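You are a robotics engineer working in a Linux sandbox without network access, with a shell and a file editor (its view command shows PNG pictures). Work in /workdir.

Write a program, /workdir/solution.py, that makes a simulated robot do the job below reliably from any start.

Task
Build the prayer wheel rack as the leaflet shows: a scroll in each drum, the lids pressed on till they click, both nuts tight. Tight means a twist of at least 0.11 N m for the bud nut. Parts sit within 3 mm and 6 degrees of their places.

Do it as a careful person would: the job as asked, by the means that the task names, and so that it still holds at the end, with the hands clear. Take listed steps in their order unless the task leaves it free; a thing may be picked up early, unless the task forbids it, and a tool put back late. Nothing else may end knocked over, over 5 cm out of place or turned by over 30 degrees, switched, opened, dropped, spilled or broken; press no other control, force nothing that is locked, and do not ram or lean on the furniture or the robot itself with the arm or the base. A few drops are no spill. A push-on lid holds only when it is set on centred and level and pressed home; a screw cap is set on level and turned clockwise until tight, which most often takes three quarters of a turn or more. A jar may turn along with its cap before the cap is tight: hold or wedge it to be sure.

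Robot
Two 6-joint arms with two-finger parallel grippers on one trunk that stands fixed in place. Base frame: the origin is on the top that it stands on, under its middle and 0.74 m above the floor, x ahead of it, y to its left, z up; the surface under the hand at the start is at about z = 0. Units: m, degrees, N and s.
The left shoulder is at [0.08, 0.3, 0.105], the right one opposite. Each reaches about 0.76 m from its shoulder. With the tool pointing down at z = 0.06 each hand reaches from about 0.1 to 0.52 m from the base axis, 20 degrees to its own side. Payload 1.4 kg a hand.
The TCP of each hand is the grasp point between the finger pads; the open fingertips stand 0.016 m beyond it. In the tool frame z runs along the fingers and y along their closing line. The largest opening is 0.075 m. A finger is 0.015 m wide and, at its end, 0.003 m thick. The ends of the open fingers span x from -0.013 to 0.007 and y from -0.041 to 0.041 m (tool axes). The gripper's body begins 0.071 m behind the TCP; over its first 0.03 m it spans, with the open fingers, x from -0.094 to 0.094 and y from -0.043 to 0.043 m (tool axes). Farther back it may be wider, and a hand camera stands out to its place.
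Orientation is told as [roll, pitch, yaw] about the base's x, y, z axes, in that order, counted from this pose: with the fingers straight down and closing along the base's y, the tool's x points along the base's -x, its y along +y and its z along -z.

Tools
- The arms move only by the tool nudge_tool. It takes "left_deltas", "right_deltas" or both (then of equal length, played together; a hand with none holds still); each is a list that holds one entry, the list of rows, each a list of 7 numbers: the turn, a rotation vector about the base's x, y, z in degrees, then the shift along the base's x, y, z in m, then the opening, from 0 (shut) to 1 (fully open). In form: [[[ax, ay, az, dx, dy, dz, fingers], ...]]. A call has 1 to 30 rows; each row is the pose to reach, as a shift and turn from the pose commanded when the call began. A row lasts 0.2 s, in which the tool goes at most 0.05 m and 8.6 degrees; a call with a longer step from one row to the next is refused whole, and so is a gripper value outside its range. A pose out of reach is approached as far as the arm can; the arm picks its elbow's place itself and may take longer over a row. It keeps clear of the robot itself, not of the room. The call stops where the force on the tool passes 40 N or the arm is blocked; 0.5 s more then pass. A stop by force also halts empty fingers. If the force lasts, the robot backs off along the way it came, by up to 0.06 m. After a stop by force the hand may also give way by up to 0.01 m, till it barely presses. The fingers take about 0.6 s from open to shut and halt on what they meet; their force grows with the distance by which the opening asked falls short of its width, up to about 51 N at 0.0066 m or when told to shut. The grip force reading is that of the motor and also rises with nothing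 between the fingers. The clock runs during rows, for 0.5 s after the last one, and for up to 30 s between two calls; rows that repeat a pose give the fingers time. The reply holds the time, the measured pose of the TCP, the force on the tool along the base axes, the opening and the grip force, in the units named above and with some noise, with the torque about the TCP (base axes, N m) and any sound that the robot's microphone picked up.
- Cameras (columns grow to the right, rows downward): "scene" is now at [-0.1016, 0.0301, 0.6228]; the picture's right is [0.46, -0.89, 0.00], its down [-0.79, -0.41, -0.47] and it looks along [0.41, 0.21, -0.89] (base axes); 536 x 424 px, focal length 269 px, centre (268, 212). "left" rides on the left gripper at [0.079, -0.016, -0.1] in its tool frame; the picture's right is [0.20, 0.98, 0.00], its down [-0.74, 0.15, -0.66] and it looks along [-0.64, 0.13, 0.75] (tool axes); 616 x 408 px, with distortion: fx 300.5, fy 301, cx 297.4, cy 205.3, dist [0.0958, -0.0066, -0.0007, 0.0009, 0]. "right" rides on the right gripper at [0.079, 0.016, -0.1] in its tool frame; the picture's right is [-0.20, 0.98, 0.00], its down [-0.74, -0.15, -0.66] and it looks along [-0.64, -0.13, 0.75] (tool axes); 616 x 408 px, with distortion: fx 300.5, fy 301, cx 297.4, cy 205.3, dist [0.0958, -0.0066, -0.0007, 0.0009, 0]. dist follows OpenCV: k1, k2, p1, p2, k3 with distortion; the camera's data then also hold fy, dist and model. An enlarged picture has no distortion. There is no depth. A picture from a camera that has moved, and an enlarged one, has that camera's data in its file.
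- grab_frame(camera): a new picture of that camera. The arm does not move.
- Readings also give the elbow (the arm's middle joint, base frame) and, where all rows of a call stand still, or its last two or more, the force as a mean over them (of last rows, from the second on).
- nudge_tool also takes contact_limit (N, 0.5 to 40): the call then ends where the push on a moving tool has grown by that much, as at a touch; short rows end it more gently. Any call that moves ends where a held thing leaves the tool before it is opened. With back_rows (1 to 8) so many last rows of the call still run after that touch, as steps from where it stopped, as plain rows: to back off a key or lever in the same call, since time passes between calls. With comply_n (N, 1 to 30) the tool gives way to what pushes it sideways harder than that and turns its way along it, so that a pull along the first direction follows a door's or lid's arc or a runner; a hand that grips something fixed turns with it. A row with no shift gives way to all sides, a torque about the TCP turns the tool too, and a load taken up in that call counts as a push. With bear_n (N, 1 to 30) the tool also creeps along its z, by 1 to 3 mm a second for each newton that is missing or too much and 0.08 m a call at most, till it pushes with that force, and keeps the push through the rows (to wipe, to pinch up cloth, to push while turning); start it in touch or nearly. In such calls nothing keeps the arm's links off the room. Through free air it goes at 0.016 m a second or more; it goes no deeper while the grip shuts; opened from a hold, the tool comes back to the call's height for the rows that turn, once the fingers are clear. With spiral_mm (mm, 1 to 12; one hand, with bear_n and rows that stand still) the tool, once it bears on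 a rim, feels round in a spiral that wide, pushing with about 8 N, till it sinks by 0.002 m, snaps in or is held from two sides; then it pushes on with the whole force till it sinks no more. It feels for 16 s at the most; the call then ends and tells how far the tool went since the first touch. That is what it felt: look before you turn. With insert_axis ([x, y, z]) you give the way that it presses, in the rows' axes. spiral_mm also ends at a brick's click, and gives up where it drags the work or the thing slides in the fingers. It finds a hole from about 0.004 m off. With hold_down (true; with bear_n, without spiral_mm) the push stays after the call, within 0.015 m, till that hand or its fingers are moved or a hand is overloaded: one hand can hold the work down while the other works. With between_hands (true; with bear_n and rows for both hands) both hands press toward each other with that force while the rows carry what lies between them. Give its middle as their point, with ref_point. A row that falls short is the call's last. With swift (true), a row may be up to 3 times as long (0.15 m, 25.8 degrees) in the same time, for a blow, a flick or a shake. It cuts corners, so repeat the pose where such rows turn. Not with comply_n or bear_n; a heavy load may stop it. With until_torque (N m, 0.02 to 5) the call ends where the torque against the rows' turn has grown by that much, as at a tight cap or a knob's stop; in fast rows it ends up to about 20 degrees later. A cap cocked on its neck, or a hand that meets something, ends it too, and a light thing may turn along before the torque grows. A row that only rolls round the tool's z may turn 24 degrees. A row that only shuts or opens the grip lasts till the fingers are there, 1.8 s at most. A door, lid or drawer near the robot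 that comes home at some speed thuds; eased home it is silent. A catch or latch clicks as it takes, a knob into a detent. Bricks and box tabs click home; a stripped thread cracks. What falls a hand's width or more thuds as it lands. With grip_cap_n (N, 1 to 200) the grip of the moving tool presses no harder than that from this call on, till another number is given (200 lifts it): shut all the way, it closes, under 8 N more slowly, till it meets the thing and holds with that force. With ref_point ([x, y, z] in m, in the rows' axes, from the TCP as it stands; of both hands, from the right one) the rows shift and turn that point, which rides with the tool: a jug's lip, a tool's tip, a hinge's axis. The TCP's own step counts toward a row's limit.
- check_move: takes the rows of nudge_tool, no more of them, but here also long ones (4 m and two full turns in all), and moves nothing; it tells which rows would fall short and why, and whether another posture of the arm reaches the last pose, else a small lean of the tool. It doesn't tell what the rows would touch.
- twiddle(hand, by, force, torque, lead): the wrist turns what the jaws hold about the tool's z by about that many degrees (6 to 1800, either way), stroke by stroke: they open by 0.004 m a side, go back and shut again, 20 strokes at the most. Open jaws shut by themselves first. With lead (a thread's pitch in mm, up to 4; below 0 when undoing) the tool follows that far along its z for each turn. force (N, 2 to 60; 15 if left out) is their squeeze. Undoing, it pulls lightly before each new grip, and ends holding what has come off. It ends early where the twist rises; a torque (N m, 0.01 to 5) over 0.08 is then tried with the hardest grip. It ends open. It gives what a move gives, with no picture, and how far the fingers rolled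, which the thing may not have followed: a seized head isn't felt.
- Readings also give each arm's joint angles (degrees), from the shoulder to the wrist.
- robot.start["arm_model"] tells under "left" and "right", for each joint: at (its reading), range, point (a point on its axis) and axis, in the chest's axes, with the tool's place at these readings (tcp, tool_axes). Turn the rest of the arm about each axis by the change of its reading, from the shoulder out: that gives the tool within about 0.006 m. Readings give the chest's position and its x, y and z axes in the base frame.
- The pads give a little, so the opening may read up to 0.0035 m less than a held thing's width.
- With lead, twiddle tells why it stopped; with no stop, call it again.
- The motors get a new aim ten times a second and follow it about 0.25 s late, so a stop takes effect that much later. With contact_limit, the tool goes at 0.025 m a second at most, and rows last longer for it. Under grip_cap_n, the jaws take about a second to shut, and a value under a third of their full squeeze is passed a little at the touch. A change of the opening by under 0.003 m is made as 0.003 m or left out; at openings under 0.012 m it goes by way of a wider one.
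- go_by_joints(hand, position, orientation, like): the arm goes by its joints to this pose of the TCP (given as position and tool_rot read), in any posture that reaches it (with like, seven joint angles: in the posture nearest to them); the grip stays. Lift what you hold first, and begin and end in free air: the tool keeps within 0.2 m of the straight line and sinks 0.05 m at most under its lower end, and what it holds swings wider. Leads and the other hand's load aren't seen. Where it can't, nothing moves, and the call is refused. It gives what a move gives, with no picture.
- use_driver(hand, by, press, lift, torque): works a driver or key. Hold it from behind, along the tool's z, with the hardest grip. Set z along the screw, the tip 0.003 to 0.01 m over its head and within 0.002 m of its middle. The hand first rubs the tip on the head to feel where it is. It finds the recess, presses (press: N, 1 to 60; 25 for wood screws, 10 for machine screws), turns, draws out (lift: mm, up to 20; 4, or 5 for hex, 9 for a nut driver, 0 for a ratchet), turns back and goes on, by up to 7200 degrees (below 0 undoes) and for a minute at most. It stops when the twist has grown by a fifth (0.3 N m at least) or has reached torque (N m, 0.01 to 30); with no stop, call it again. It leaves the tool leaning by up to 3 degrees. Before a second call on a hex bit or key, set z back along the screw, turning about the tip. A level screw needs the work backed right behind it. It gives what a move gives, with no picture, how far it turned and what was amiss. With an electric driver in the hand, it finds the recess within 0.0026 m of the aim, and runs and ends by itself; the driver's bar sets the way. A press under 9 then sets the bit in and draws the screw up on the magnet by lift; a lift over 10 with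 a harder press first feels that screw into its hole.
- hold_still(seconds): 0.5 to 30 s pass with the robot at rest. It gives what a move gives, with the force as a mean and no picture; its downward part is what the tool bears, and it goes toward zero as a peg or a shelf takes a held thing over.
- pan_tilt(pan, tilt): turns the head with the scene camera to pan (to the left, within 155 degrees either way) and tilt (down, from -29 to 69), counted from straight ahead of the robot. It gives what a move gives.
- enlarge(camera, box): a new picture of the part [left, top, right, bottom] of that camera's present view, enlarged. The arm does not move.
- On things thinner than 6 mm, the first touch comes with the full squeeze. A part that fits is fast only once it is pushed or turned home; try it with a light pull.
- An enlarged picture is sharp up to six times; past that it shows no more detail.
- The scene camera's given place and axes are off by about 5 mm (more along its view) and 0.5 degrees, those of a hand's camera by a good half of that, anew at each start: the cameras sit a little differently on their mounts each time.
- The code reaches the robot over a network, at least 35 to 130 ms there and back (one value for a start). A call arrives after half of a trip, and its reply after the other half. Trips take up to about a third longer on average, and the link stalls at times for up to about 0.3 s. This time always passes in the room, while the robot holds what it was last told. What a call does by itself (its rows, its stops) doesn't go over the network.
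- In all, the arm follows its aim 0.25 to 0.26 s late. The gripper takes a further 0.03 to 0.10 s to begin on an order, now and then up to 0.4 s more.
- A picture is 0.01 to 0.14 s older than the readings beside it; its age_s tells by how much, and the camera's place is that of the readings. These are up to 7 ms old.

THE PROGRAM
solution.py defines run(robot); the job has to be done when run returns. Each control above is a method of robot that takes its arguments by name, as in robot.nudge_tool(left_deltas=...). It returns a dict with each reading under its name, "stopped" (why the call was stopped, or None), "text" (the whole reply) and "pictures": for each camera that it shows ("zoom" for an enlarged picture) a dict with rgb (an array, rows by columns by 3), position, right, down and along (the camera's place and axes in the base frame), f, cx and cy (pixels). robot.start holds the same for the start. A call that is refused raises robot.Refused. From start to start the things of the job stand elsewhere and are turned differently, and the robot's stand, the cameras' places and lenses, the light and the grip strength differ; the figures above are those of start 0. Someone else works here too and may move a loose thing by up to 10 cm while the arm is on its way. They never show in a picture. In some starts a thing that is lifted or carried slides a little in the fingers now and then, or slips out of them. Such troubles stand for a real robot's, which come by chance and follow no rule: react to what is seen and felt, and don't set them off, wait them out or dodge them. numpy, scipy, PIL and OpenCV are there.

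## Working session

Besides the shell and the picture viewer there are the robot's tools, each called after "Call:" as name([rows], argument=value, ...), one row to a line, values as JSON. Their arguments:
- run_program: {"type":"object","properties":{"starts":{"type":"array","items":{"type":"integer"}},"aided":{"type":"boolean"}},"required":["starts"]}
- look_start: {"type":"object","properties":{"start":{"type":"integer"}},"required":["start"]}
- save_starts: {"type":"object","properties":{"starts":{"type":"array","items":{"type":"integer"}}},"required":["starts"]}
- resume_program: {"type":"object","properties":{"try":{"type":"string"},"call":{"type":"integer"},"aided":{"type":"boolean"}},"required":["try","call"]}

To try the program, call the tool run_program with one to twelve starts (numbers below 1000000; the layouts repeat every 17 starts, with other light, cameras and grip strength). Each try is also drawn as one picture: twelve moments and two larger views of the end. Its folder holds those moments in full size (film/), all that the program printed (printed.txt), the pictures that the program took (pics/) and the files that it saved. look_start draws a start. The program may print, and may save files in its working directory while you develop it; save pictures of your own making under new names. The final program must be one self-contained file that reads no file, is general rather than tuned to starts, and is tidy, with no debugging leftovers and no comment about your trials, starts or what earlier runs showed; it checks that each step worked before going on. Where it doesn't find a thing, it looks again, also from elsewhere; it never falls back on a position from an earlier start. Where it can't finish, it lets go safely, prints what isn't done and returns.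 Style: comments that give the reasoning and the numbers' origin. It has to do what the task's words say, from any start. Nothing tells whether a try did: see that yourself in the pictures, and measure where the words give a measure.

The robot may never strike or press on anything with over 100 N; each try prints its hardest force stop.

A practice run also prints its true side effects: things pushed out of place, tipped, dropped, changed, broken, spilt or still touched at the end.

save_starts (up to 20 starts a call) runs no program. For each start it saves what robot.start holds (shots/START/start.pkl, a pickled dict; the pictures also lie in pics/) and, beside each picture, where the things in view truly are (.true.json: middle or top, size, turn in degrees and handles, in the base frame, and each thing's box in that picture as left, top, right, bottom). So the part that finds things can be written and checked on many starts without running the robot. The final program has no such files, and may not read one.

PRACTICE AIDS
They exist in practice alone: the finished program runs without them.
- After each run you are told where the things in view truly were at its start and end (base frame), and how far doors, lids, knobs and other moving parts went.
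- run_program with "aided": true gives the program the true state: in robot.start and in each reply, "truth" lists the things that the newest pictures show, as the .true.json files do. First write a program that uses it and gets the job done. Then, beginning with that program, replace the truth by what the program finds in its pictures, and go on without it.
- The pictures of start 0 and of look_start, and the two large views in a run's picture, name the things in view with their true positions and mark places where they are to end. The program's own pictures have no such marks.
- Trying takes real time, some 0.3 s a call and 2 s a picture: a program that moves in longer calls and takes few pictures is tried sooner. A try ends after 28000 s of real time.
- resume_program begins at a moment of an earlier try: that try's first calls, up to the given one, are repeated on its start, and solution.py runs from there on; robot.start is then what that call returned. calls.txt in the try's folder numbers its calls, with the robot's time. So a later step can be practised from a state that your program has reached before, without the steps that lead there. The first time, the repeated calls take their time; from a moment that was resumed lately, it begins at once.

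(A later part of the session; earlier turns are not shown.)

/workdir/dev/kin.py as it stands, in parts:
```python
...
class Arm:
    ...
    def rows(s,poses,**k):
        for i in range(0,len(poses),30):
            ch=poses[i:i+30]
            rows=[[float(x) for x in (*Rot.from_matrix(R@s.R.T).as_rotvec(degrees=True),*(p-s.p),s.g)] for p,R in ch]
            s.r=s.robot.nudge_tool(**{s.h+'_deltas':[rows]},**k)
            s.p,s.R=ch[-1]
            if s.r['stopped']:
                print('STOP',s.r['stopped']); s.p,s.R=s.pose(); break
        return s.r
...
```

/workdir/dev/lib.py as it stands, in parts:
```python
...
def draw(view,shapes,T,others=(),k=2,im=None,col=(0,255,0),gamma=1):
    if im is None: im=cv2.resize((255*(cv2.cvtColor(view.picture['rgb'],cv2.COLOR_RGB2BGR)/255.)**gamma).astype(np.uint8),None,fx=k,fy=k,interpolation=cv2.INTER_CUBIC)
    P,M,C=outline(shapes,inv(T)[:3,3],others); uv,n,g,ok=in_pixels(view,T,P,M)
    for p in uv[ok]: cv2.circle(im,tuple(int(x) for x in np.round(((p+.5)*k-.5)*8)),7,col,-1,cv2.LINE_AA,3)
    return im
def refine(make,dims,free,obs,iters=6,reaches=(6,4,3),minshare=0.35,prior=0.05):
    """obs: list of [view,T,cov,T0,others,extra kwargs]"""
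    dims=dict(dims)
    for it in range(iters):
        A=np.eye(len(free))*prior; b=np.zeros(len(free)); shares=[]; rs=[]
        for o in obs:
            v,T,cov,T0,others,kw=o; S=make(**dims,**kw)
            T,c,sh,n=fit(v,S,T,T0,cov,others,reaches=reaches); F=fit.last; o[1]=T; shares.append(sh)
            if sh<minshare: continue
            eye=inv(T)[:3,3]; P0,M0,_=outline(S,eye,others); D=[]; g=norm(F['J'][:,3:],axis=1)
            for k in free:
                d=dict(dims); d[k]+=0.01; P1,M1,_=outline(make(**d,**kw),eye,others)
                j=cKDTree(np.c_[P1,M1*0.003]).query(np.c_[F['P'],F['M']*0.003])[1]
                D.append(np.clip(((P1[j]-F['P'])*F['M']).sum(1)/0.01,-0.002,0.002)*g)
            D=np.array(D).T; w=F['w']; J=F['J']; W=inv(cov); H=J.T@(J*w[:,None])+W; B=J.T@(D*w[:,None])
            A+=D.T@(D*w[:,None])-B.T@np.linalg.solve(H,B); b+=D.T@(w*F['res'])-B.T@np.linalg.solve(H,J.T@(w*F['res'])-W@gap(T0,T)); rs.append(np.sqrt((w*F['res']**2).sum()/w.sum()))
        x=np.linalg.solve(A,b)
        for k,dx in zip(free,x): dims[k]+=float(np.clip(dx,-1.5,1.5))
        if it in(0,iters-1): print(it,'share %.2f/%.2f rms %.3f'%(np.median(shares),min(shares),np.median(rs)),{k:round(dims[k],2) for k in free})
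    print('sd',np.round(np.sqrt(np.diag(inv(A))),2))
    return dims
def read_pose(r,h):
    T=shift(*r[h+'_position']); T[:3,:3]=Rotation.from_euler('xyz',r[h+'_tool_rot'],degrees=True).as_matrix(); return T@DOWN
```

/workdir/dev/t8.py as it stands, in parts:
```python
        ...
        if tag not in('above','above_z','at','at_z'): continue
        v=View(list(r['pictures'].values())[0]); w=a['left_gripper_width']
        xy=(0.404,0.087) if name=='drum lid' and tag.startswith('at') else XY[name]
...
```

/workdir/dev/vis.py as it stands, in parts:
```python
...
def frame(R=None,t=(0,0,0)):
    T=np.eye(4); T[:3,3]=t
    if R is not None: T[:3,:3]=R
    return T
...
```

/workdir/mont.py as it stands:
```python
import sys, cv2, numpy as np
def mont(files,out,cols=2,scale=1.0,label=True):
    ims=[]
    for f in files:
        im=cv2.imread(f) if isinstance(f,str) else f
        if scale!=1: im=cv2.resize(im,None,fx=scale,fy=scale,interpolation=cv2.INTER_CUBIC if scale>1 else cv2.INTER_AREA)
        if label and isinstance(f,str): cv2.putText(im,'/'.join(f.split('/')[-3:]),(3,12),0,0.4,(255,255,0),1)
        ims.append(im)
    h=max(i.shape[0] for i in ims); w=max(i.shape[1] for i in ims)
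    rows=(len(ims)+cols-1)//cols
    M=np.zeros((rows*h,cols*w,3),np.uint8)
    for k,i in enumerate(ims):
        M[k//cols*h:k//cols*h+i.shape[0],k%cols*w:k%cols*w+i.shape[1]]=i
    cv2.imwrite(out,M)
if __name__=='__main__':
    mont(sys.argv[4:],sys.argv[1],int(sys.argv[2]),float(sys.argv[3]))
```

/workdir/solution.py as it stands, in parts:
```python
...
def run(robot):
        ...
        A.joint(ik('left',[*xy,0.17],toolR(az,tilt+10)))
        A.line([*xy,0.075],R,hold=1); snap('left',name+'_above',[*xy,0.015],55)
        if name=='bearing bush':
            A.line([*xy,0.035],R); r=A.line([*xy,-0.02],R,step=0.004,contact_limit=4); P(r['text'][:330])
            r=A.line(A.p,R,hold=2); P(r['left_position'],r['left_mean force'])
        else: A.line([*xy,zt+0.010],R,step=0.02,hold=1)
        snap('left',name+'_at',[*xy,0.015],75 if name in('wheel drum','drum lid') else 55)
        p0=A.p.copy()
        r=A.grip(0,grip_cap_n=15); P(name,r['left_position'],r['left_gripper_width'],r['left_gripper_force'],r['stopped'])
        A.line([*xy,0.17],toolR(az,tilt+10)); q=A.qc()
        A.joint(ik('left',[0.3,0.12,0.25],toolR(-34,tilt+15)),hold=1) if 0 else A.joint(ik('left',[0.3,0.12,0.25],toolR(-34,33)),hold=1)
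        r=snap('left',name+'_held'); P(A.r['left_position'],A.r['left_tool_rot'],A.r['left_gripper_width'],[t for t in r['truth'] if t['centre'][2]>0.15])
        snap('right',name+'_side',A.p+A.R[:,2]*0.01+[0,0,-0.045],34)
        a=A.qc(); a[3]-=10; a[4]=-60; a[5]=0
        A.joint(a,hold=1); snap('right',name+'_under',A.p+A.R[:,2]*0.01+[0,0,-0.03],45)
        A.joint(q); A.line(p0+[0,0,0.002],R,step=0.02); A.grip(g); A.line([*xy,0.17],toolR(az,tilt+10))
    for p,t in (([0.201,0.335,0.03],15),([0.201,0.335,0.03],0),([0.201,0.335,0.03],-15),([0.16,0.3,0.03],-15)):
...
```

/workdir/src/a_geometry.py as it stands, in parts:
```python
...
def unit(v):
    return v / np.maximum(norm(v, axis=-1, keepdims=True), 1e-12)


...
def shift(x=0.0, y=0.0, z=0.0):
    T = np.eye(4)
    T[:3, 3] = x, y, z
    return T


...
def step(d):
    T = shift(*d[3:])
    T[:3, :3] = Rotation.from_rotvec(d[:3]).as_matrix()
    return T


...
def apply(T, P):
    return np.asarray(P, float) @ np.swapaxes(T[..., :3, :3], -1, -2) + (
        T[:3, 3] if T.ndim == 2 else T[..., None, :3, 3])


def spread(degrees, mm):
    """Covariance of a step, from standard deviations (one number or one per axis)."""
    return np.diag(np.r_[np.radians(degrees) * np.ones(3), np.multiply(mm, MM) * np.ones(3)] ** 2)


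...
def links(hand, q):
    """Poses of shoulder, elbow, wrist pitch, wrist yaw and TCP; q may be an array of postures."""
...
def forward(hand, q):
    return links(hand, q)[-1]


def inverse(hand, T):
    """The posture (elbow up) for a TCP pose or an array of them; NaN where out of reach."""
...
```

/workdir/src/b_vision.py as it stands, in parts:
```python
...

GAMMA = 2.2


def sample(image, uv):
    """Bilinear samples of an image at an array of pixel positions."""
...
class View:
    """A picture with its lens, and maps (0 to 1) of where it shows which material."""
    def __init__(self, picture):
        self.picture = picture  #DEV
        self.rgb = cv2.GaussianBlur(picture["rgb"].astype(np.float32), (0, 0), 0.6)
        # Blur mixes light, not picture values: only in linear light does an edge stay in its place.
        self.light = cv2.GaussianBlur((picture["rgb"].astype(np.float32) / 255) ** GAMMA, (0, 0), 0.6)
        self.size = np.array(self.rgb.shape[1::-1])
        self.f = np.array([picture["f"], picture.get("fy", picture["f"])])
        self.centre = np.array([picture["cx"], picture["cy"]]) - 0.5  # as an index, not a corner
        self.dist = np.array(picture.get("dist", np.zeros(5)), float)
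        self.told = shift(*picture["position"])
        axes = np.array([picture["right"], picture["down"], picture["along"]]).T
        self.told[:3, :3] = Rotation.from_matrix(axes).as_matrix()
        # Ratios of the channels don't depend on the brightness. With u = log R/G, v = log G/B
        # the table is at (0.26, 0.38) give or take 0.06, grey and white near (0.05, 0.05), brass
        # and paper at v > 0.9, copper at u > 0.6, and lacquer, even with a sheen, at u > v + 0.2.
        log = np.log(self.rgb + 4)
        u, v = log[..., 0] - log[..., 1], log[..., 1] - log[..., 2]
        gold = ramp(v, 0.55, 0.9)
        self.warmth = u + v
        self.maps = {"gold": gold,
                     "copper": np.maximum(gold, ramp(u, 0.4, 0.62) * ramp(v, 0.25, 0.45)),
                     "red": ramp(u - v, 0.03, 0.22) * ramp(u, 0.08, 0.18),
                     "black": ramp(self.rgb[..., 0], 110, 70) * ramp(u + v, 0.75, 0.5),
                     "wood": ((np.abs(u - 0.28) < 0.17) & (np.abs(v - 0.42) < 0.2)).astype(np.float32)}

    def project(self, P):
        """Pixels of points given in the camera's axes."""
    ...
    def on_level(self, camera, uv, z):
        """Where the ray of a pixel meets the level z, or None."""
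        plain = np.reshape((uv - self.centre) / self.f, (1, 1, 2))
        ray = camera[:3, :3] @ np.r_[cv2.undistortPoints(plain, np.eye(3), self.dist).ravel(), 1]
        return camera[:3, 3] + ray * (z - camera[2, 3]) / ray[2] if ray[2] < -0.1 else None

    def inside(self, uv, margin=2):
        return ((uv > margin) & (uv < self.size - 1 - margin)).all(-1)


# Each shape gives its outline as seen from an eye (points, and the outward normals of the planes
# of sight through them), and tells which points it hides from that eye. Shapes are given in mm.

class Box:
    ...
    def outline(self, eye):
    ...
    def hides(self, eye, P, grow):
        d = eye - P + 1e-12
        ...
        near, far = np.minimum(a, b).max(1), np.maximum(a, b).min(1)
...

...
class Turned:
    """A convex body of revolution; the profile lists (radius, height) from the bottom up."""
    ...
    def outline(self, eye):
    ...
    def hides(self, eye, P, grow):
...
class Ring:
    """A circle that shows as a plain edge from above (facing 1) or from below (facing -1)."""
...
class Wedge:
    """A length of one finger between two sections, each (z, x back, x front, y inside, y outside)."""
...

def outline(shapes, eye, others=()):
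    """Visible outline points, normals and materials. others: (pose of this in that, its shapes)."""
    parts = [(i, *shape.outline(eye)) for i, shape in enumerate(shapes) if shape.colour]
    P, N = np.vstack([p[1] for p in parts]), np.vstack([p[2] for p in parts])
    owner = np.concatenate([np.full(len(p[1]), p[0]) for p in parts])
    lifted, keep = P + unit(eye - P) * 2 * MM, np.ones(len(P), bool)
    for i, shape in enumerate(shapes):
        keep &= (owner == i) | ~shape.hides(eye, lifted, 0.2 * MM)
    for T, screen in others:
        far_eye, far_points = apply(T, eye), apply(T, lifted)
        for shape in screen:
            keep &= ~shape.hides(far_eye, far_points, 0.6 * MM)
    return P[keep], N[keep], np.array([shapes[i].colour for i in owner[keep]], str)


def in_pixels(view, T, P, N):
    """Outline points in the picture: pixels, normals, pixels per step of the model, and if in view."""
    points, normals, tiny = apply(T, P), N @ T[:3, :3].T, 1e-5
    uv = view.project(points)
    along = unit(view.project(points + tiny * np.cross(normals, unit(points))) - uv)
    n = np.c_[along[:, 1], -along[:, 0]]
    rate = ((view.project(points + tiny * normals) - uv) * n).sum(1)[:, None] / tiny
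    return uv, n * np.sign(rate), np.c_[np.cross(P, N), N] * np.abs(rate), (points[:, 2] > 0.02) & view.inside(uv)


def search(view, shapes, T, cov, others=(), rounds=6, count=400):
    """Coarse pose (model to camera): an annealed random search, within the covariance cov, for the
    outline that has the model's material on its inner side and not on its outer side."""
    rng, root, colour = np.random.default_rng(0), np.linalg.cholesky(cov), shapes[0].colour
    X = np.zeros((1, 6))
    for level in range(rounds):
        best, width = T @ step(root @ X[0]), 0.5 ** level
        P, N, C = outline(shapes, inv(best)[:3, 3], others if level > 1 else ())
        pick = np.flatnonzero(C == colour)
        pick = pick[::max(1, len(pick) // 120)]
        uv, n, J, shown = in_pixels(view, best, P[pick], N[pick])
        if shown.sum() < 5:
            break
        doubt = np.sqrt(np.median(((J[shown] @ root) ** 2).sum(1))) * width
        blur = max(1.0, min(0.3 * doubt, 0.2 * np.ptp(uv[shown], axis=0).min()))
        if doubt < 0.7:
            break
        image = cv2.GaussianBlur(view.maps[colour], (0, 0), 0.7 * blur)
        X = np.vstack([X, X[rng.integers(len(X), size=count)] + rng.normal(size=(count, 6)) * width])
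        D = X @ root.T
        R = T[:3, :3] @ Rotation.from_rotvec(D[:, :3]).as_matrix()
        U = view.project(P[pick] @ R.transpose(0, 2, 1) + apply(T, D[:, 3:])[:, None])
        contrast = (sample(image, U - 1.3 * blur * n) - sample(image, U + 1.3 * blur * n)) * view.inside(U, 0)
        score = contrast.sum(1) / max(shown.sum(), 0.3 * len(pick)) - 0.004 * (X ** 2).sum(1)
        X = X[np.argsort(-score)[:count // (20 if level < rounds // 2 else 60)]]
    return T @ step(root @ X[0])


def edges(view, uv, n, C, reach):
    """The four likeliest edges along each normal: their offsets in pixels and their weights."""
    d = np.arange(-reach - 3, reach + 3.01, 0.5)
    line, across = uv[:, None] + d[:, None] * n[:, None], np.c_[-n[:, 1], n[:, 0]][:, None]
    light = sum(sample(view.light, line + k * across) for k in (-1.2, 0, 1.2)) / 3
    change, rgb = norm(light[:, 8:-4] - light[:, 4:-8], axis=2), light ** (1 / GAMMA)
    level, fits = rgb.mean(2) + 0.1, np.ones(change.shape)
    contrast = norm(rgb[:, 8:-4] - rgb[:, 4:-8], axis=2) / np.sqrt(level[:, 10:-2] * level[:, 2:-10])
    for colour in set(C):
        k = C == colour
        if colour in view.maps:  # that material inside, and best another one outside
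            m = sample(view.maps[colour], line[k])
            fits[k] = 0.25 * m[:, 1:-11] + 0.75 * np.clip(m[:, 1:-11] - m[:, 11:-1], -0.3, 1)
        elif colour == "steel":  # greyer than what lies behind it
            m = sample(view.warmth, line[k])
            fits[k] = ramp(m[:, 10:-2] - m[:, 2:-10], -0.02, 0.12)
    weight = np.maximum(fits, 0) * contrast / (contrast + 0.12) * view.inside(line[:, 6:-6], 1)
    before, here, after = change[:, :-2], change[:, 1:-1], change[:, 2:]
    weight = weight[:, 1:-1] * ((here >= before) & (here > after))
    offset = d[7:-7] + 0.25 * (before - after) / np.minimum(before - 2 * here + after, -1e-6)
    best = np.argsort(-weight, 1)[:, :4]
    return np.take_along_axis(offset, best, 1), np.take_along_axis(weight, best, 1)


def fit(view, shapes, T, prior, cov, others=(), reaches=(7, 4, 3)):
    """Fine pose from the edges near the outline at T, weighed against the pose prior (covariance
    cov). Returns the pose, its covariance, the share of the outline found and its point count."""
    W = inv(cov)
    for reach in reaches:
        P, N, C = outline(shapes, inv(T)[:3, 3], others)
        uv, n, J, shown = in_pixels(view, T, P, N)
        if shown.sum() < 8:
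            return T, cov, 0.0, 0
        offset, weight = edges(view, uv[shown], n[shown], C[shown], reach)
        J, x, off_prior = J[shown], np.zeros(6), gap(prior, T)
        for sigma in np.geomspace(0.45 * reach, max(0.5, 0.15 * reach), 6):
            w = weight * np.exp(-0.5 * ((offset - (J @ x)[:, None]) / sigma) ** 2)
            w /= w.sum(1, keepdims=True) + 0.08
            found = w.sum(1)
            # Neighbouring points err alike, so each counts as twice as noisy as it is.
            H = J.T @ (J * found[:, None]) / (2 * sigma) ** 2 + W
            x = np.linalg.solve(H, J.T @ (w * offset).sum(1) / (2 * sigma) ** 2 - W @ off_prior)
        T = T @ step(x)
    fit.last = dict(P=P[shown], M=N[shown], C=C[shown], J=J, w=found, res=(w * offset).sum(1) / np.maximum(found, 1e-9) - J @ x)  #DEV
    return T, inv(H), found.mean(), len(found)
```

```bash
cd /workdir; python - <<'E'
s=open('src/b_vision.py').read()
s=s.replace('GAMMA = 2.2\n\n\n','')
a=s.index('        # Blur mixes light'); b=s.index('        self.size = np.array')
s=s[:a]+s[b:]
a=s.index('    light = sum(sample(view.light'); b=s.index('    for colour in set(C):')
s=s[:a]+'''    rgb = sum(sample(view.rgb, line + k * across) for k in (-1.2, 0, 1.2)) / 3
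    change, light = norm(rgb[:, 8:-4] - rgb[:, 4:-8], axis=2), rgb.mean(2) + 25
    inner, outer, fits = light[:, 2:-10], light[:, 10:-2], np.ones(change.shape)
    contrast = change / np.sqrt(inner * outer)
'''+s[b:]
s=s.replace('''    best = np.argsort(-weight, 1)''','''    offset += (0.4 * (outer - inner) / (outer + inner))[:, 1:-1]  # blur lets the light side grow
    best = np.argsort(-weight, 1)''')
a=s.index('def outline(shapes'); b=s.index('def in_pixels')
s=s[:a]+'''def outline(shapes, T, others=()):
    """Visible outline points, normals and materials of a model that stands at T before the camera.
    others lists what may hide it, as (pose before the camera, shapes)."""
    eye = inv(T)[:3, 3]
    pieces = [(i, *shape.outline(eye)) for i, shape in enumerate(shapes) if shape.colour]
    P, N = np.vstack([p[1] for p in pieces]), np.vstack([p[2] for p in pieces])
    owner = np.concatenate([np.full(len(p[1]), p[0]) for p in pieces])
    C = np.array([shapes[i].colour for i in owner], str)
    before, keep = P + unit(eye - P) * 2 * MM, np.ones(len(P), bool)
    behind = P + 0.5 * (P - eye) + 1.2 * MM * N  # an edge doesn't show against its own material
    for i, shape in enumerate(shapes):
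        alike = (C == shape.colour) & (shape.colour in ("red", "copper", "gold"))
        keep &= (owner == i) | ~shape.hides(eye, np.where(alike[:, None], behind, before), 0.2 * MM)
    for pose, screen in others:
        far_eye, far_points = inv(pose)[:3, 3], apply(inv(pose) @ T, before)
        for shape in screen:
            keep &= ~shape.hides(far_eye, far_points, 0.6 * MM)
    return P[keep], N[keep], C[keep]


'''+s[b:]
s=s.replace("outline(shapes, inv(best)[:3, 3], others if level > 1 else ())","outline(shapes, best, others if level > 1 else ())")
s=s.replace("outline(shapes, inv(T)[:3, 3], others)","outline(shapes, T, others)")
s=s.replace("(points[:, 2] > 0.02) & view.inside(uv)","(points[:, 2] > 0.02) & view.shows(uv)")
s=s.replace('''        return ((uv > margin) & (uv < self.size - 1 - margin)).all(-1)
''','''        return ((uv > margin) & (uv < self.size - 1 - margin)).all(-1)

    def shows(self, uv):
        return self.inside(uv) & (sample(self.blocked, uv) < 0.5)
''')
s=s.replace('''        self.warmth = u + v
''','''        self.warmth, self.blocked = u + v, np.zeros_like(u)
''')
open('src/b_vision.py','w').write(s)
s=open('dev/lib.py').read()
s=s.replace("outline(shapes,inv(T)[:3,3],others)","outline(shapes,T,others)").replace("eye=inv(T)[:3,3]; P0,M0,_=outline(S,eye,others)","P0,M0,_=outline(S,T,others)").replace("outline(make(**d,**kw),eye,others)","outline(make(**d,**kw),T,others)")
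open('dev/lib.py','w').write(s)
E
cat > src/c_models.py <<'E'


# ---------------------------------------------------------------------------------------------
# The things of the job and the robot's body, in mm. The sizes were measured by fitting these very
# shapes to close pictures. A model's origin is the middle of its underside.
# ---------------------------------------------------------------------------------------------

SPINDLES, STUDS = (-76, 0, 76), (-128, 128)
SPINDLE_TOP, STUD_TOP = 118.5, 131.7

SHAPES = {
    "stand": [Box((0, 0, 13.25), (290, 84, 26.5))]
    + [Box((x, 0, 67.25), (22, 22, 81.5)) for x in STUDS]
    + [Turned([(2.9, 108), (2.9, 130.2), (1.8, STUD_TOP)], "steel", x) for x in STUDS]
    + [Turned([(2.5, 26.5), (2.5, 115.6), (0.8, SPINDLE_TOP)], "steel", x, pitch=3) for x in SPINDLES],
    "bush": [Turned([(10, 0), (10, 9)], "gold", pitch=1.2), Ring(4, 9)],
    "drum": [Turned([(26, 40.5), (26, 44.5), (24.8, 48)], "copper"),
             Turned([(24.8, 0), (26, 3.5), (26, 7.5)], "copper"),
             Turned([(24.8, 7.5), (24.8, 40.5)], "copper"), Ring(22.7, 48)],
    "scroll": [Turned([(18, 0), (19, 1), (19, 35.6), (17.7, 36.9)], "gold"), Ring(3.4, 35)],
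    "lid": [Turned([(26, 6.2), (26, 9), (8.6, 14)], "gold"),
            Turned([(8.6, 14), (8.6, 25), (7.6, 26)], "plain", pitch=1.5), Ring(2.85, 26)],
    "rail": [Box((0, 0, 7.5), (290, 30, 15), bevel=1.2)] + [Ring(3.6, 15, x) for x in SPINDLES + STUDS],
    "nut": [Turned([(10, 0), (12.6, 2.9), (12.7, 12.2), (5.2, 21.5), (0.9, 27)], "gold", pitch=1.5)],
}


class Kind:
    """How one kind of part is held and where it goes. Lengths are given in mm, the grip in N."""

    def __init__(self, name, places, seat, height, width, low, pad, grip):
        self.name, self.places, self.grip = name, places, grip
        self.seat, self.height = seat * MM, height * MM  # its underside on the stand; its height
        self.width, self.low = width * MM, low * MM  # width where it is held; fingertips' height
        self.pad = np.array([pad[0], 0, pad[1]]) * MM  # the point of the pads that meets its axis
        self.tip = (STUD_TOP if places == STUDS or name == "rail" else SPINDLE_TOP) * MM


# In the leaflet's order. Drum and scroll are held high, so that they hang plumb and the scroll can
# be let well into its drum; a lid is held by its knob.
KINDS = {kind.name: kind for kind in (
    Kind("bush", SPINDLES, 26.5, 9, 20, 1.5, (-1, 11), 20),
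    Kind("drum", SPINDLES, 35.5, 48, 52, 27, (-5, 5), 20),
    Kind("scroll", SPINDLES, 38.5, 37, 38, 24, (-2, 10), 12),
    Kind("lid", SPINDLES, 77.3, 26, 17, 15.5, (-1, 11), 30),
    Kind("rail", (0,), 108, 15, 30, 3, (-2, 10), 45),
    Kind("nut", STUDS, 123, 27, 25.5, 3, (-1, 11), 25))}

OPEN = 0.075
FINGER = [(15.5, -5.4, 5.5, 0, 2.8), (2.5, -17.5, 5.6, 0, 5.0), (-11.6, -30.1, 5.6, 0.85, 7.55),
          (-40.5, -56.7, 5.5, 2.7, 19.8), (-62, -85, 5.5, 3.5, 29)]


def finger_shapes(width):
    wedges = [Wedge(FINGER[i:i + 2], width, side, "black" if i < 3 else None)
              for side in (-1, 1) for i in range(4)]
    return wedges + [Box((-38, 0, -80), (106, 70 + width / MM, 40), None)]


def chain(start, end, radius, count):
    """Balls (x, y, z, radius) along a line."""
    return np.c_[np.linspace(start, end, count), np.full(count, radius)]


def hand_balls(hand, width):
    """The hand as balls in tool axes. Their radii include a margin that grows away from the tips."""
    balls, table = [], np.array(FINGER)[::-1]
    for z in (15.5, 9, 2.5, -4, -11.6, -19, -26, -33, -40.5, -51, -62):
        back, front, _, thick = (np.interp(z, table[:, 0], table[:, k]) for k in range(1, 5))
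        for side in (-1, 1):
            y = side * (width / 2 / MM + thick / 2)
            inset = min(thick / 2, (front - back) / 4)
            balls.append(chain((back + inset, y, z), (front - inset, y, z), thick / 2 + 0.5,
                               2 + int((front - back) / max(thick, 9))))
    balls += [chain((x, -36, -84), (x, 36, -84), 17, 5) for x in (-84, -64, -44, -24, -4)]
    balls += [chain((-44, 0, -120), (-44, 0, -165), 38, 3), chain((15, 0, -125), (65, 0, -115), 12, 4),
              [(89, -16 * SIDE[hand], -111, 25)]]  # motor, the camera's stalk, the camera
    return np.vstack(balls) * MM


def part_balls(name):
    if name == "rail":
        return np.vstack([chain((-138, y, 7.5), (138, y, 7.5), 8.5, 15) for y in (-7, 7)]) * MM
    kind = KINDS[name]
    r = 0.026 if name == "lid" else kind.width / 2
    return np.array([(r * np.cos(a), r * np.sin(a), z, MM) for a in np.radians(range(0, 360, 45))
                     for z in (0, min(kind.height, r))] + [(0, 0, 0, MM)])


def fixed_balls(hand):
    """An arm's foot plate and column, in the base frame."""
    y = 300 * SIDE[hand]
    return np.vstack([chain((x, y - 90, 0), (x, y + 90, 0), 14, 10) for x in (36, 60, 84)]
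                     + [chain((60, y, 25), (60, y, 55), 45, 2), chain((80, y - 20, 105), (80, y + 20, 105), 42, 2)]) * MM


HEAD_POST = np.vstack([chain((-60, 0, 0), (-60, 0, 500), 26, 21), [(-60, 0, 0, 50)]]) * MM


def link_balls(hand, q):
    """Upper arm, forearm and wrist as balls, for one posture or an array of them."""
    shoulder, elbow, pitch, yaw, _ = (T[..., None, :3, 3] for T in links(hand, q))
    t = np.linspace(0, 1, 8)[1:, None]
    points = np.concatenate([shoulder + t * (elbow - shoulder), elbow + t * (pitch - elbow), yaw], -2)
    return np.concatenate([points, np.full(points.shape[:-1] + (1,), 0.04)], -1)
E
cat > src/d_arm.py <<'E'


# ---------------------------------------------------------------------------------------------
# What is known only roughly: joint zeros, camera mounts and the things' poses share one Kalman
# filter, so that every picture improves both the things' places and the arm that took it.
# ---------------------------------------------------------------------------------------------

class Setback(Exception):
    """A step didn't work out; the job looks again and tries anew."""


class Belief:
    def __init__(self):
        self.x, self.P = np.zeros(0), np.zeros((0, 0))

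    def add(self, cov):
        slot = len(self.x) + np.arange(len(cov))
        self.x, self.P = np.pad(self.x, (0, len(cov))), np.pad(self.P, (0, len(cov)))
        self.loosen(slot, cov)
        return slot

    def loosen(self, slot, cov, keep=1.0):
        """Keep that share of what is known about these numbers, and add new doubt."""
        keep = keep * np.ones(len(slot))
        self.x[slot] *= keep
        self.P[slot] *= keep[:, None]
        self.P[:, slot] *= keep
        self.P[np.ix_(slot, slot)] += cov

    def predict(self, pose, slots):
        """For a function that gives a pose: its value, its slope and its covariance."""
        T, J, tiny = pose(), np.zeros((6, len(self.x))), 1e-5
        for i in np.unique(slots):
            self.x[i] += tiny
            J[:, i] = gap(T, pose()) / tiny
            self.x[i] -= tiny
        return T, J, J @ self.P @ J.T + spread(0.03, 0.1)

    def learn(self, pose, J, before, T, after):
        """Take in that this pose, expected with covariance before, is T with covariance after."""
        gain = self.P @ J.T @ inv(before)
        for _ in range(3):  # repeated, since the first errors are too large for one linear step
            self.x += gain @ gap(pose(), T)
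        self.P -= gain @ (before - after) @ gain.T
        self.P = (self.P + self.P.T) / 2


def on_table(mm, degrees=0.1):
    """Covariance of something that stands flat, its place and heading known that well."""
    return spread((0.1, 0.1, degrees), (mm, mm, 0.15))


class Thing:
    """A rigid thing whose pose is given in that of its carrier: the table, the stand or an arm."""

    def __init__(self, belief, name, pose, cov):
        self.belief, self.name, self.shapes = belief, name, SHAPES[name]
        self.kind, self.size = KINDS.get(name), 0.16 if name in ("stand", "rail") else 0.045
        self.carrier, self.anchor, self.slot = None, pose, belief.add(cov)

    def local(self):
        return self.anchor @ step(self.belief.x[self.slot])

    def pose(self):
        return self.carrier.pose() @ self.local() if self.carrier else self.local()

    def slots(self):
        return np.r_[self.slot, self.carrier.slots()] if self.carrier else self.slot

    def put(self, carrier, local, cov):
        self.carrier, self.anchor = carrier, local
        self.belief.loosen(self.slot, cov, keep=0)


# Friction lets each joint trail its command by about this many degrees (measured by reversing).
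LAG = np.array([0.4, 0.75, 1.1, 1.1, 0.9, 0.9])
# Backlash and whatever else no reading shows, in degrees; gravity holds three joints to one side.
PLAY = np.array([0.22, 0.12, 0.12, 0.15, 0.25, 0.3])


class Arm:
    """One arm. Postures q are motor readings; poses are where the tool is believed to be truly."""

    def __init__(self, rig, hand):
        self.rig, self.belief, self.hand = rig, rig.belief, hand
        self.zero = self.belief.add(np.diag([2.0, 2.5, 3.0, 3.0, 2.0, 2.0]) ** 2)  # degrees
        self.sag = self.belief.add(np.eye(4) * 6.0 ** 2)  # degrees per metre of lever
        self.play = self.belief.add(np.diag(PLAY ** 2))
        self.mount = self.belief.add(spread(0.35, (2.5, 2.5, 4)))
        self.q, self.load, self.opening, self.lag = None, None, 1.0, np.array([-LAG, LAG])
        self.take(rig.robot.start)
        self.command, self.told = self.q.copy(), self.reading
        self.lens = inv(self.reading) @ View(rig.robot.start["pictures"][hand]).told

    def take(self, reply):
        """Take over the readings of a reply."""
        j, side = reply[self.hand + "_joint angles"], SIDE[self.hand]
        q = np.array([-side * j[0], j[1], j[3], j[4], side * (j[5] - 90), side * j[6]])
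        self.reading = shift(*reply[self.hand + "_position"])
        self.reading[:3, :3] = Rotation.from_euler(
            "xyz", reply[self.hand + "_tool_rot"], degrees=True).as_matrix() @ DOWN[:3, :3]
        finer = inverse(self.hand, self.reading)  # the pose is told more finely than the angles
        q = finer if np.abs(finer - q).max() < 0.4 else q
        if self.q is not None and np.abs(q - self.q).max() > 0.12:
            moved = np.abs(q - self.q)
            keep = np.exp(-moved / 10)
            fresh = PLAY ** 2 * (1 - keep ** 2) + np.minimum(moved, 0.6 * PLAY) ** 2
            self.belief.loosen(self.play, np.diag(fresh), keep)
        self.q, self.levers, self.width = q, self.levers_at(q), reply[self.hand + "_gripper_width"]

    def levers_at(self, q):
        """For the four joints that bear weight: how far out the rest of the arm hangs."""
        frames = links(self.hand, q)
        points = [T[..., :3, 3] for T in frames]
        return np.stack([(np.cross(UP, np.mean(points[i + 1:], 0) - points[i]) * frames[i][..., :3, axis]).sum(-1)
                         for i, axis in enumerate((1, 1, 1, 0))], -1)

    def error(self, levers):
        x = self.belief.x
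        return x[self.zero] + x[self.play] + (levers * x[self.sag]) @ np.eye(4, 6, 1)

    def true(self, q):
        return q + self.error(self.levers_at(q))

    def pose(self):
        return forward(self.hand, self.q + self.error(self.levers))

    def slots(self):
        return np.r_[self.zero, self.sag, self.play]

    def posture(self, T):
        """The readings at which the tool truly is at T (or at each of an array of poses)."""
        true = inverse(self.hand, T)
        return true - self.error(self.levers_at(true - self.error(self.levers_at(true))))

    def rows(self, commands):
        poses = forward(self.hand, commands)
        turns = Rotation.from_matrix(poses[:, :3, :3] @ self.told[:3, :3].T).as_rotvec(degrees=True)
        return [np.c_[turns, poses[:, :3, 3] - self.told[:3, 3], np.full(len(poses), self.opening)].tolist()]

    def spaced(self, postures, stride=0.047, degrees=8.2, start=None):
        """The postures, with as many between them as keep each row within these steps."""
        out = [self.command if start is None else start]
        for q in postures:
            for count in itertools.count(1):
                way = np.linspace(out[-1], q, count + 1)
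                T = forward(self.hand, way)
                turned = Rotation.from_matrix(T[1:, :3, :3] @ T[:-1, :3, :3].transpose(0, 2, 1)).magnitude()
                if norm(np.diff(T[:, :3, 3], axis=0), axis=1).max() <= stride and turned.max() <= np.radians(degrees):
                    break
            out += list(way[1:])
        return np.array(out[1:])

    def send(self, commands, **options):
        """Give joint commands as rows. Raises a Setback where the robot ends the call early."""
        commands = self.spaced(np.clip(commands, LIMITS[0] + 0.3, LIMITS[1] - 0.3))
        for part in np.array_split(commands, (len(commands) + 29) // 30):
            reply = self.rig.call("nudge_tool", **{self.hand + "_deltas": self.rows(part)}, **options)
            self.command, self.told = part[-1], forward(self.hand, part[-1])
            if reply["stopped"]:
                self.command, self.told = self.q.copy(), self.reading
                raise Setback(f"the {self.hand} arm stopped: {reply['stopped']}")
        return reply

    def follow(self, path, free=True, **options):
        """Pass through postures. Each joint's command leads by its friction lag, so that it arrives."""
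        path = np.vstack([self.q, path])
        if not np.isfinite(path).all():
            raise Setback("a pose is out of reach")
        lead, commands, way = self.command - self.q, [], np.zeros(6)
        for i in range(1, len(path)):
            ahead = path[i:] - path[i - 1]
            far = np.abs(ahead) > 0.12  # a joint with less to go is better left where it sticks
            first = np.sign(ahead[far.argmax(0), range(6)]) * far.any(0)
            lead = np.where(first > 0, self.lag[1], np.where(first < 0, self.lag[0], lead))
            way = np.where(first != 0, first, way)
            commands.append(np.where(way != 0, path[i] + lead, self.command))
        reply = self.send(commands + commands[-1:], **options)
        lag = self.command - self.q
        log("follow", self.hand, "miss", self.q - path[-1], "mm", (self.reading - forward(self.hand, path[-1]))[:3, 3] / MM, "way", way)  #DEV
        if free:  # the lag changes with posture and load: learn it from each move through free air
            if np.abs(lag).max() > 4:
                self.command, self.told = self.q.copy(), self.reading
                raise Setback(f"the {self.hand} arm fell short")
            for j in np.flatnonzero((np.abs(path[-1] - path[0]) > 0.8) & (way * lag > 0) & (np.abs(lag) < 2.2)):
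                self.lag[int(way[j] > 0), j] += 0.5 * (lag[j] - self.lag[int(way[j] > 0), j])
        return reply

    def line(self, goal, stride=0.012, **options):
        """Take the tool straight to a pose, by that far a row."""
        start = self.pose()
        d = gap(start, goal)
        count = int(max(norm(d[3:]) / stride, norm(d[:3]) / (3 * stride))) + 1
        return self.follow(self.posture(np.array([start @ step(d * t) for t in np.linspace(0, 1, count + 1)[1:]])),
                           **options)

    def swing(self, postures):
        """Go through postures by the joints, easing off at the end so as not to overshoot."""
        path = self.spaced(postures, 0.04, 7.5, self.q)
        last = np.vstack([self.q, path])[-2]
        self.follow(np.vstack([path[:-1], last + 0.7 * (path[-1] - last), path[-1]]))

    def trim(self, goal, point, weights):
        """Make a small correction, judged at a point of the tool and weighted by (turn, shift) about
        the base's axes. Every joint that is moved misses by a little, so the fewest that do are."""
        def miss(T):
            return weights * np.r_[Rotation.from_matrix(goal[:3, :3] @ T[:3, :3].T).as_rotvec(),
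                                   apply(goal, point) - apply(T, point)]

        true = self.true(self.q)
        wanted = miss(forward(self.hand, true))
        J = np.array([(wanted - miss(forward(self.hand, true + 0.1 * e))) / 0.1 for e in np.eye(6)]).T
        options = []
        for used in itertools.product((0, 1), repeat=6):
            dq = np.linalg.lstsq(J * used, wanted, rcond=1e-6)[0]
            doubt = np.where(dq * (self.command - self.q) > 0, 0.13, 0.22) * used
            options.append((norm(wanted - J @ dq) ** 2 + norm(J * doubt) ** 2, dq * used))
        dq = min(options, key=lambda option: option[0])[1]
        lead = np.where(dq > 0, np.maximum(self.lag[1], self.command - self.q),
                        np.minimum(self.lag[0], self.command - self.q))
        before = self.q  #DEV
        self.send([np.where(np.abs(dq) > 0.02, self.q + dq + lead, self.command)] * 2)
        log("trim", self.hand, "asked", dq, "got", self.q - before)  #DEV

    def set_fingers(self, width, force=None):
        """Open to a width, or with a width of 0 grip with that force."""
        self.opening = min(width / OPEN, 1.0)
        self.send([self.command], **({"grip_cap_n": force} if force else {}))
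E
cat > dev/t10.py <<'E'
from lib import *
ims=[]
for s in (0,4):
    S=pickle.load(open(f'/workdir/shots/{s}/start.pkl','rb')); v=View(S['pictures']['scene']); im=cv2.resize(cv2.cvtColor(S['pictures']['scene']['rgb'],cv2.COLOR_RGB2BGR),None,fx=1.5,fy=1.5)
    B=[HEAD_POST]
    for h in SIDE:
        T=read_pose(S,h); q=inverse(h,T); hb=hand_balls(h,0.075); B+=[fixed_balls(h),link_balls(h,q),np.c_[apply(T,hb[:,:3]),hb[:,3]]]
    B=np.vstack(B); P=apply(inv(v.told),B[:,:3]); m=np.zeros(im.shape[:2],np.uint8)
    for uv,p,r in zip(v.project(P),P,B[:,3]):
        if p[2]>0.05: cv2.circle(m,tuple(int(x*1.5) for x in uv),int(1.5*v.f[0]*r/p[2]),1,-1)
    cv2.drawContours(im,cv2.findContours(m,cv2.RETR_LIST,cv2.CHAIN_APPROX_NONE)[0],-1,(0,255,0),1); ims.append(im)
mont(ims,'/workdir/pics/m.png',2); print(len(hb))
E
cd dev; python t10.py
```

```text
133
```

View /workdir/pics/m.png

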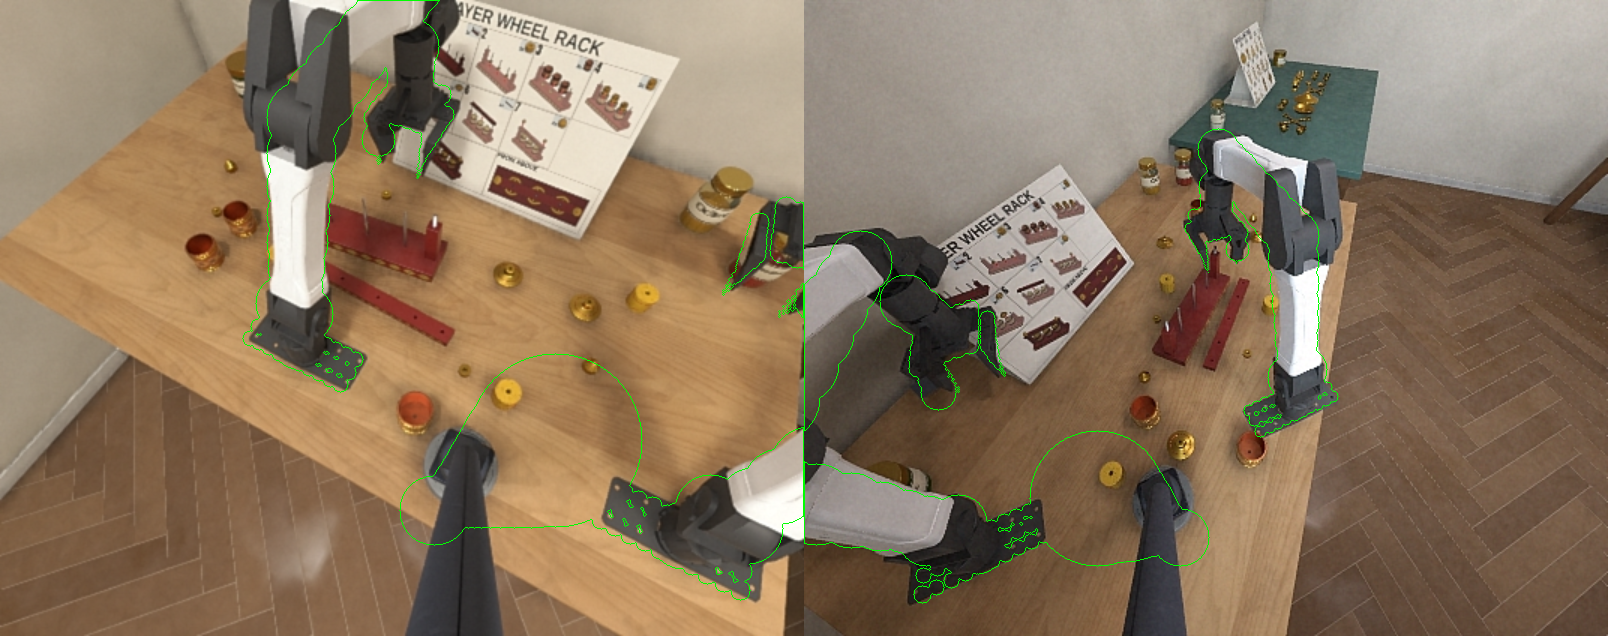

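```bash
cd /workdir; cat > dev/t6.py <<'E'
from lib import *
for s,pts in((0,[(463,468),(427,468),(499,468),(452,634),(406,634),(499,634)]),(4,[(1165-804,498),(1134-804,498),(1196-804,498),(1155-804,634),(1125-804,634),(1186-804,634)])):
    S=pickle.load(open(f'/workdir/shots/{s}/start.pkl','rb')); v=View(S['pictures']['scene']); print(v.told[:3,3],S['head pan, tilt'])
    print([v.on_level(v.told,np.array(p)/1.5,0.02).round(3).tolist() for p in pts])
    for z in(0.2,0.3,0.4): print(z,[v.on_level(v.told,np.array(p)/1.5,z).round(3).tolist() for p in pts[3:]])
for s in range(17):
    S=pickle.load(open(f'/workdir/shots/{s}/start.pkl','rb')); print(s,S['pictures']['scene']['position'],S['head pan, tilt'],round(S['pictures']['scene']['f']),S['left_position'],S['right_position'])
E
cd dev; python t6.py; python -c "
import json
print([(t['name'],t['centre'],t['size'],t['yaw']) for f in ('scene','left','right') for t in json.load(open('/workdir/shots/4/pics/000_%s.true.json'%f))['things'] if t['name'] not in('wheel stand','bearing bush','wheel drum','paper scroll','drum lid','bud nut','top rail')])"
```

```text
[-0.102  0.03   0.623] [27.3, 62.3]
[[0.006, -0.012, 0.02], [-0.017, 0.033, 0.02], [0.029, -0.057, 0.02], [-0.172, -0.075, 0.02], [-0.198, -0.026, 0.02], [-0.147, -0.125, 0.02]]
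0.2 [[-0.151, -0.043, 0.2], [-0.169, -0.009, 0.2], [-0.133, -0.078, 0.2]]
0.3 [[-0.14, -0.026, 0.3], [-0.153, 0.0, 0.3], [-0.126, -0.053, 0.3]]
0.4 [[-0.128, -0.009, 0.4], [-0.137, 0.009, 0.4], [-0.118, -0.027, 0.4]]
[-0.09  -0.031  0.634] [-24.1, 53.0]
[[0.002, 0.004, 0.02], [0.024, 0.053, 0.02], [-0.02, -0.045, 0.02], [-0.15, 0.073, 0.02], [-0.132, 0.111, 0.02], [-0.167, 0.033, 0.02]]
0.2 [[-0.132, 0.042, 0.2], [-0.12, 0.07, 0.2], [-0.145, 0.014, 0.2]]
0.3 [[-0.123, 0.025, 0.3], [-0.113, 0.046, 0.3], [-0.132, 0.004, 0.3]]
0.4 [[-0.113, 0.009, 0.4], [-0.106, 0.023, 0.4], [-0.12, -0.007, 0.4]]
0 [-0.102  0.03   0.623] [27.3, 62.3] 269 [0.3978, 0.2933, 0.1285] [0.3972, -0.2932, 0.1215]
1 [-0.092  0.013  0.626] [10.5, 59.5] 218 [0.3981, 0.2933, 0.1178] [0.3988, -0.2939, 0.127]
2 [-0.104 -0.034  0.622] [-31.2, 62.6] 202 [0.3956, 0.2934, 0.1128] [0.3988, -0.2939, 0.1209]
3 [-0.102 -0.033  0.624] [-29.8, 61.0] 251 [0.3978, 0.2939, 0.1157] [0.3979, -0.2933, 0.1231]
4 [-0.09  -0.031  0.634] [-24.1, 53.0] 205 [0.299, 0.2433, 0.1296] [0.3962, -0.2936, 0.1235]
5 [-0.09   0.027  0.632] [21.1, 54.4] 229 [0.3975, 0.293, 0.1275] [0.3988, -0.2926, 0.1243]
6 [-0.093  0.025  0.628] [20.8, 57.5] 261 [0.3885, 0.2199, 0.1205] [0.3978, -0.2933, 0.1024]
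7 [-0.098  0.012  0.621] [10.6, 63.9] 267 [0.3977, 0.2929, 0.1123] [0.3983, -0.2941, 0.1207]
8 [-0.096 -0.023  0.625] [-19.5, 60.3] 274 [0.3971, 0.2934, 0.1121] [0.1871, -0.6305, 0.1162]
9 [-0.094  0.008  0.624] [6.5, 61.7] 229 [0.397, 0.2933, 0.1046] [0.3984, -0.2938, 0.128]
10 [-0.09   0.01   0.627] [8.5, 58.3] 276 [0.3976, 0.293, 0.1124] [0.3982, -0.293, 0.1208]
11 [-0.087 -0.011  0.631] [-8.9, 55.2] 209 [0.3979, 0.2932, 0.1124] [0.3978, -0.2932, 0.1212]
12 [-0.089  0.031  0.635] [23.5, 52.2] 251 [0.3968, 0.2939, 0.1142] [0.3983, -0.2939, 0.121]
13 [-0.1   -0.044  0.633] [-36.4, 54.2] 246 [0.3979, 0.2923, 0.1128] [0.3987, -0.2937, 0.1211]
14 [-0.1    0.035  0.626] [29.7, 59.1] 219 [0.3965, 0.2925, 0.119] [0.3983, -0.2929, 0.1204]
15 [-0.093 -0.013  0.625] [-10.9, 60.2] 274 [0.2988, 0.2432, 0.1232] [0.3982, -0.2948, 0.1291]
16 [-0.09  -0.027  0.633] [-21.0, 54.0] 251 [0.3972, 0.2935, 0.1119] [0.1871, -0.6302, 0.1168]
[('lid', [0.194, 0.421, 0.065], [0.086, 0.084, 0.016], -45.0), ('beeswax tin', [0.194, 0.421, 0.035], [0.08, 0.08, 0.07], -45.0), ('leaflet', [0.539, 0.107, 0.133], [0.42, 0.193, 0.265], -48.0), ('lid', [0.194, 0.421, 0.065], [0.086, 0.084, 0.016], -45.0), ('beeswax tin', [0.194, 0.421, 0.035], [0.08, 0.08, 0.07], -45.0), ('leaflet', [0.539, 0.107, 0.133], [0.42, 0.193, 0.265], -48.0), ('lid', [0.194, 0.421, 0.065], [0.086, 0.084, 0.016], -45.0), ('beeswax tin', [0.194, 0.421, 0.035], [0.08, 0.08, 0.07], -45.0), ('leaflet', [0.539, 0.107, 0.133], [0.42, 0.193, 0.265], -48.0)]
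```

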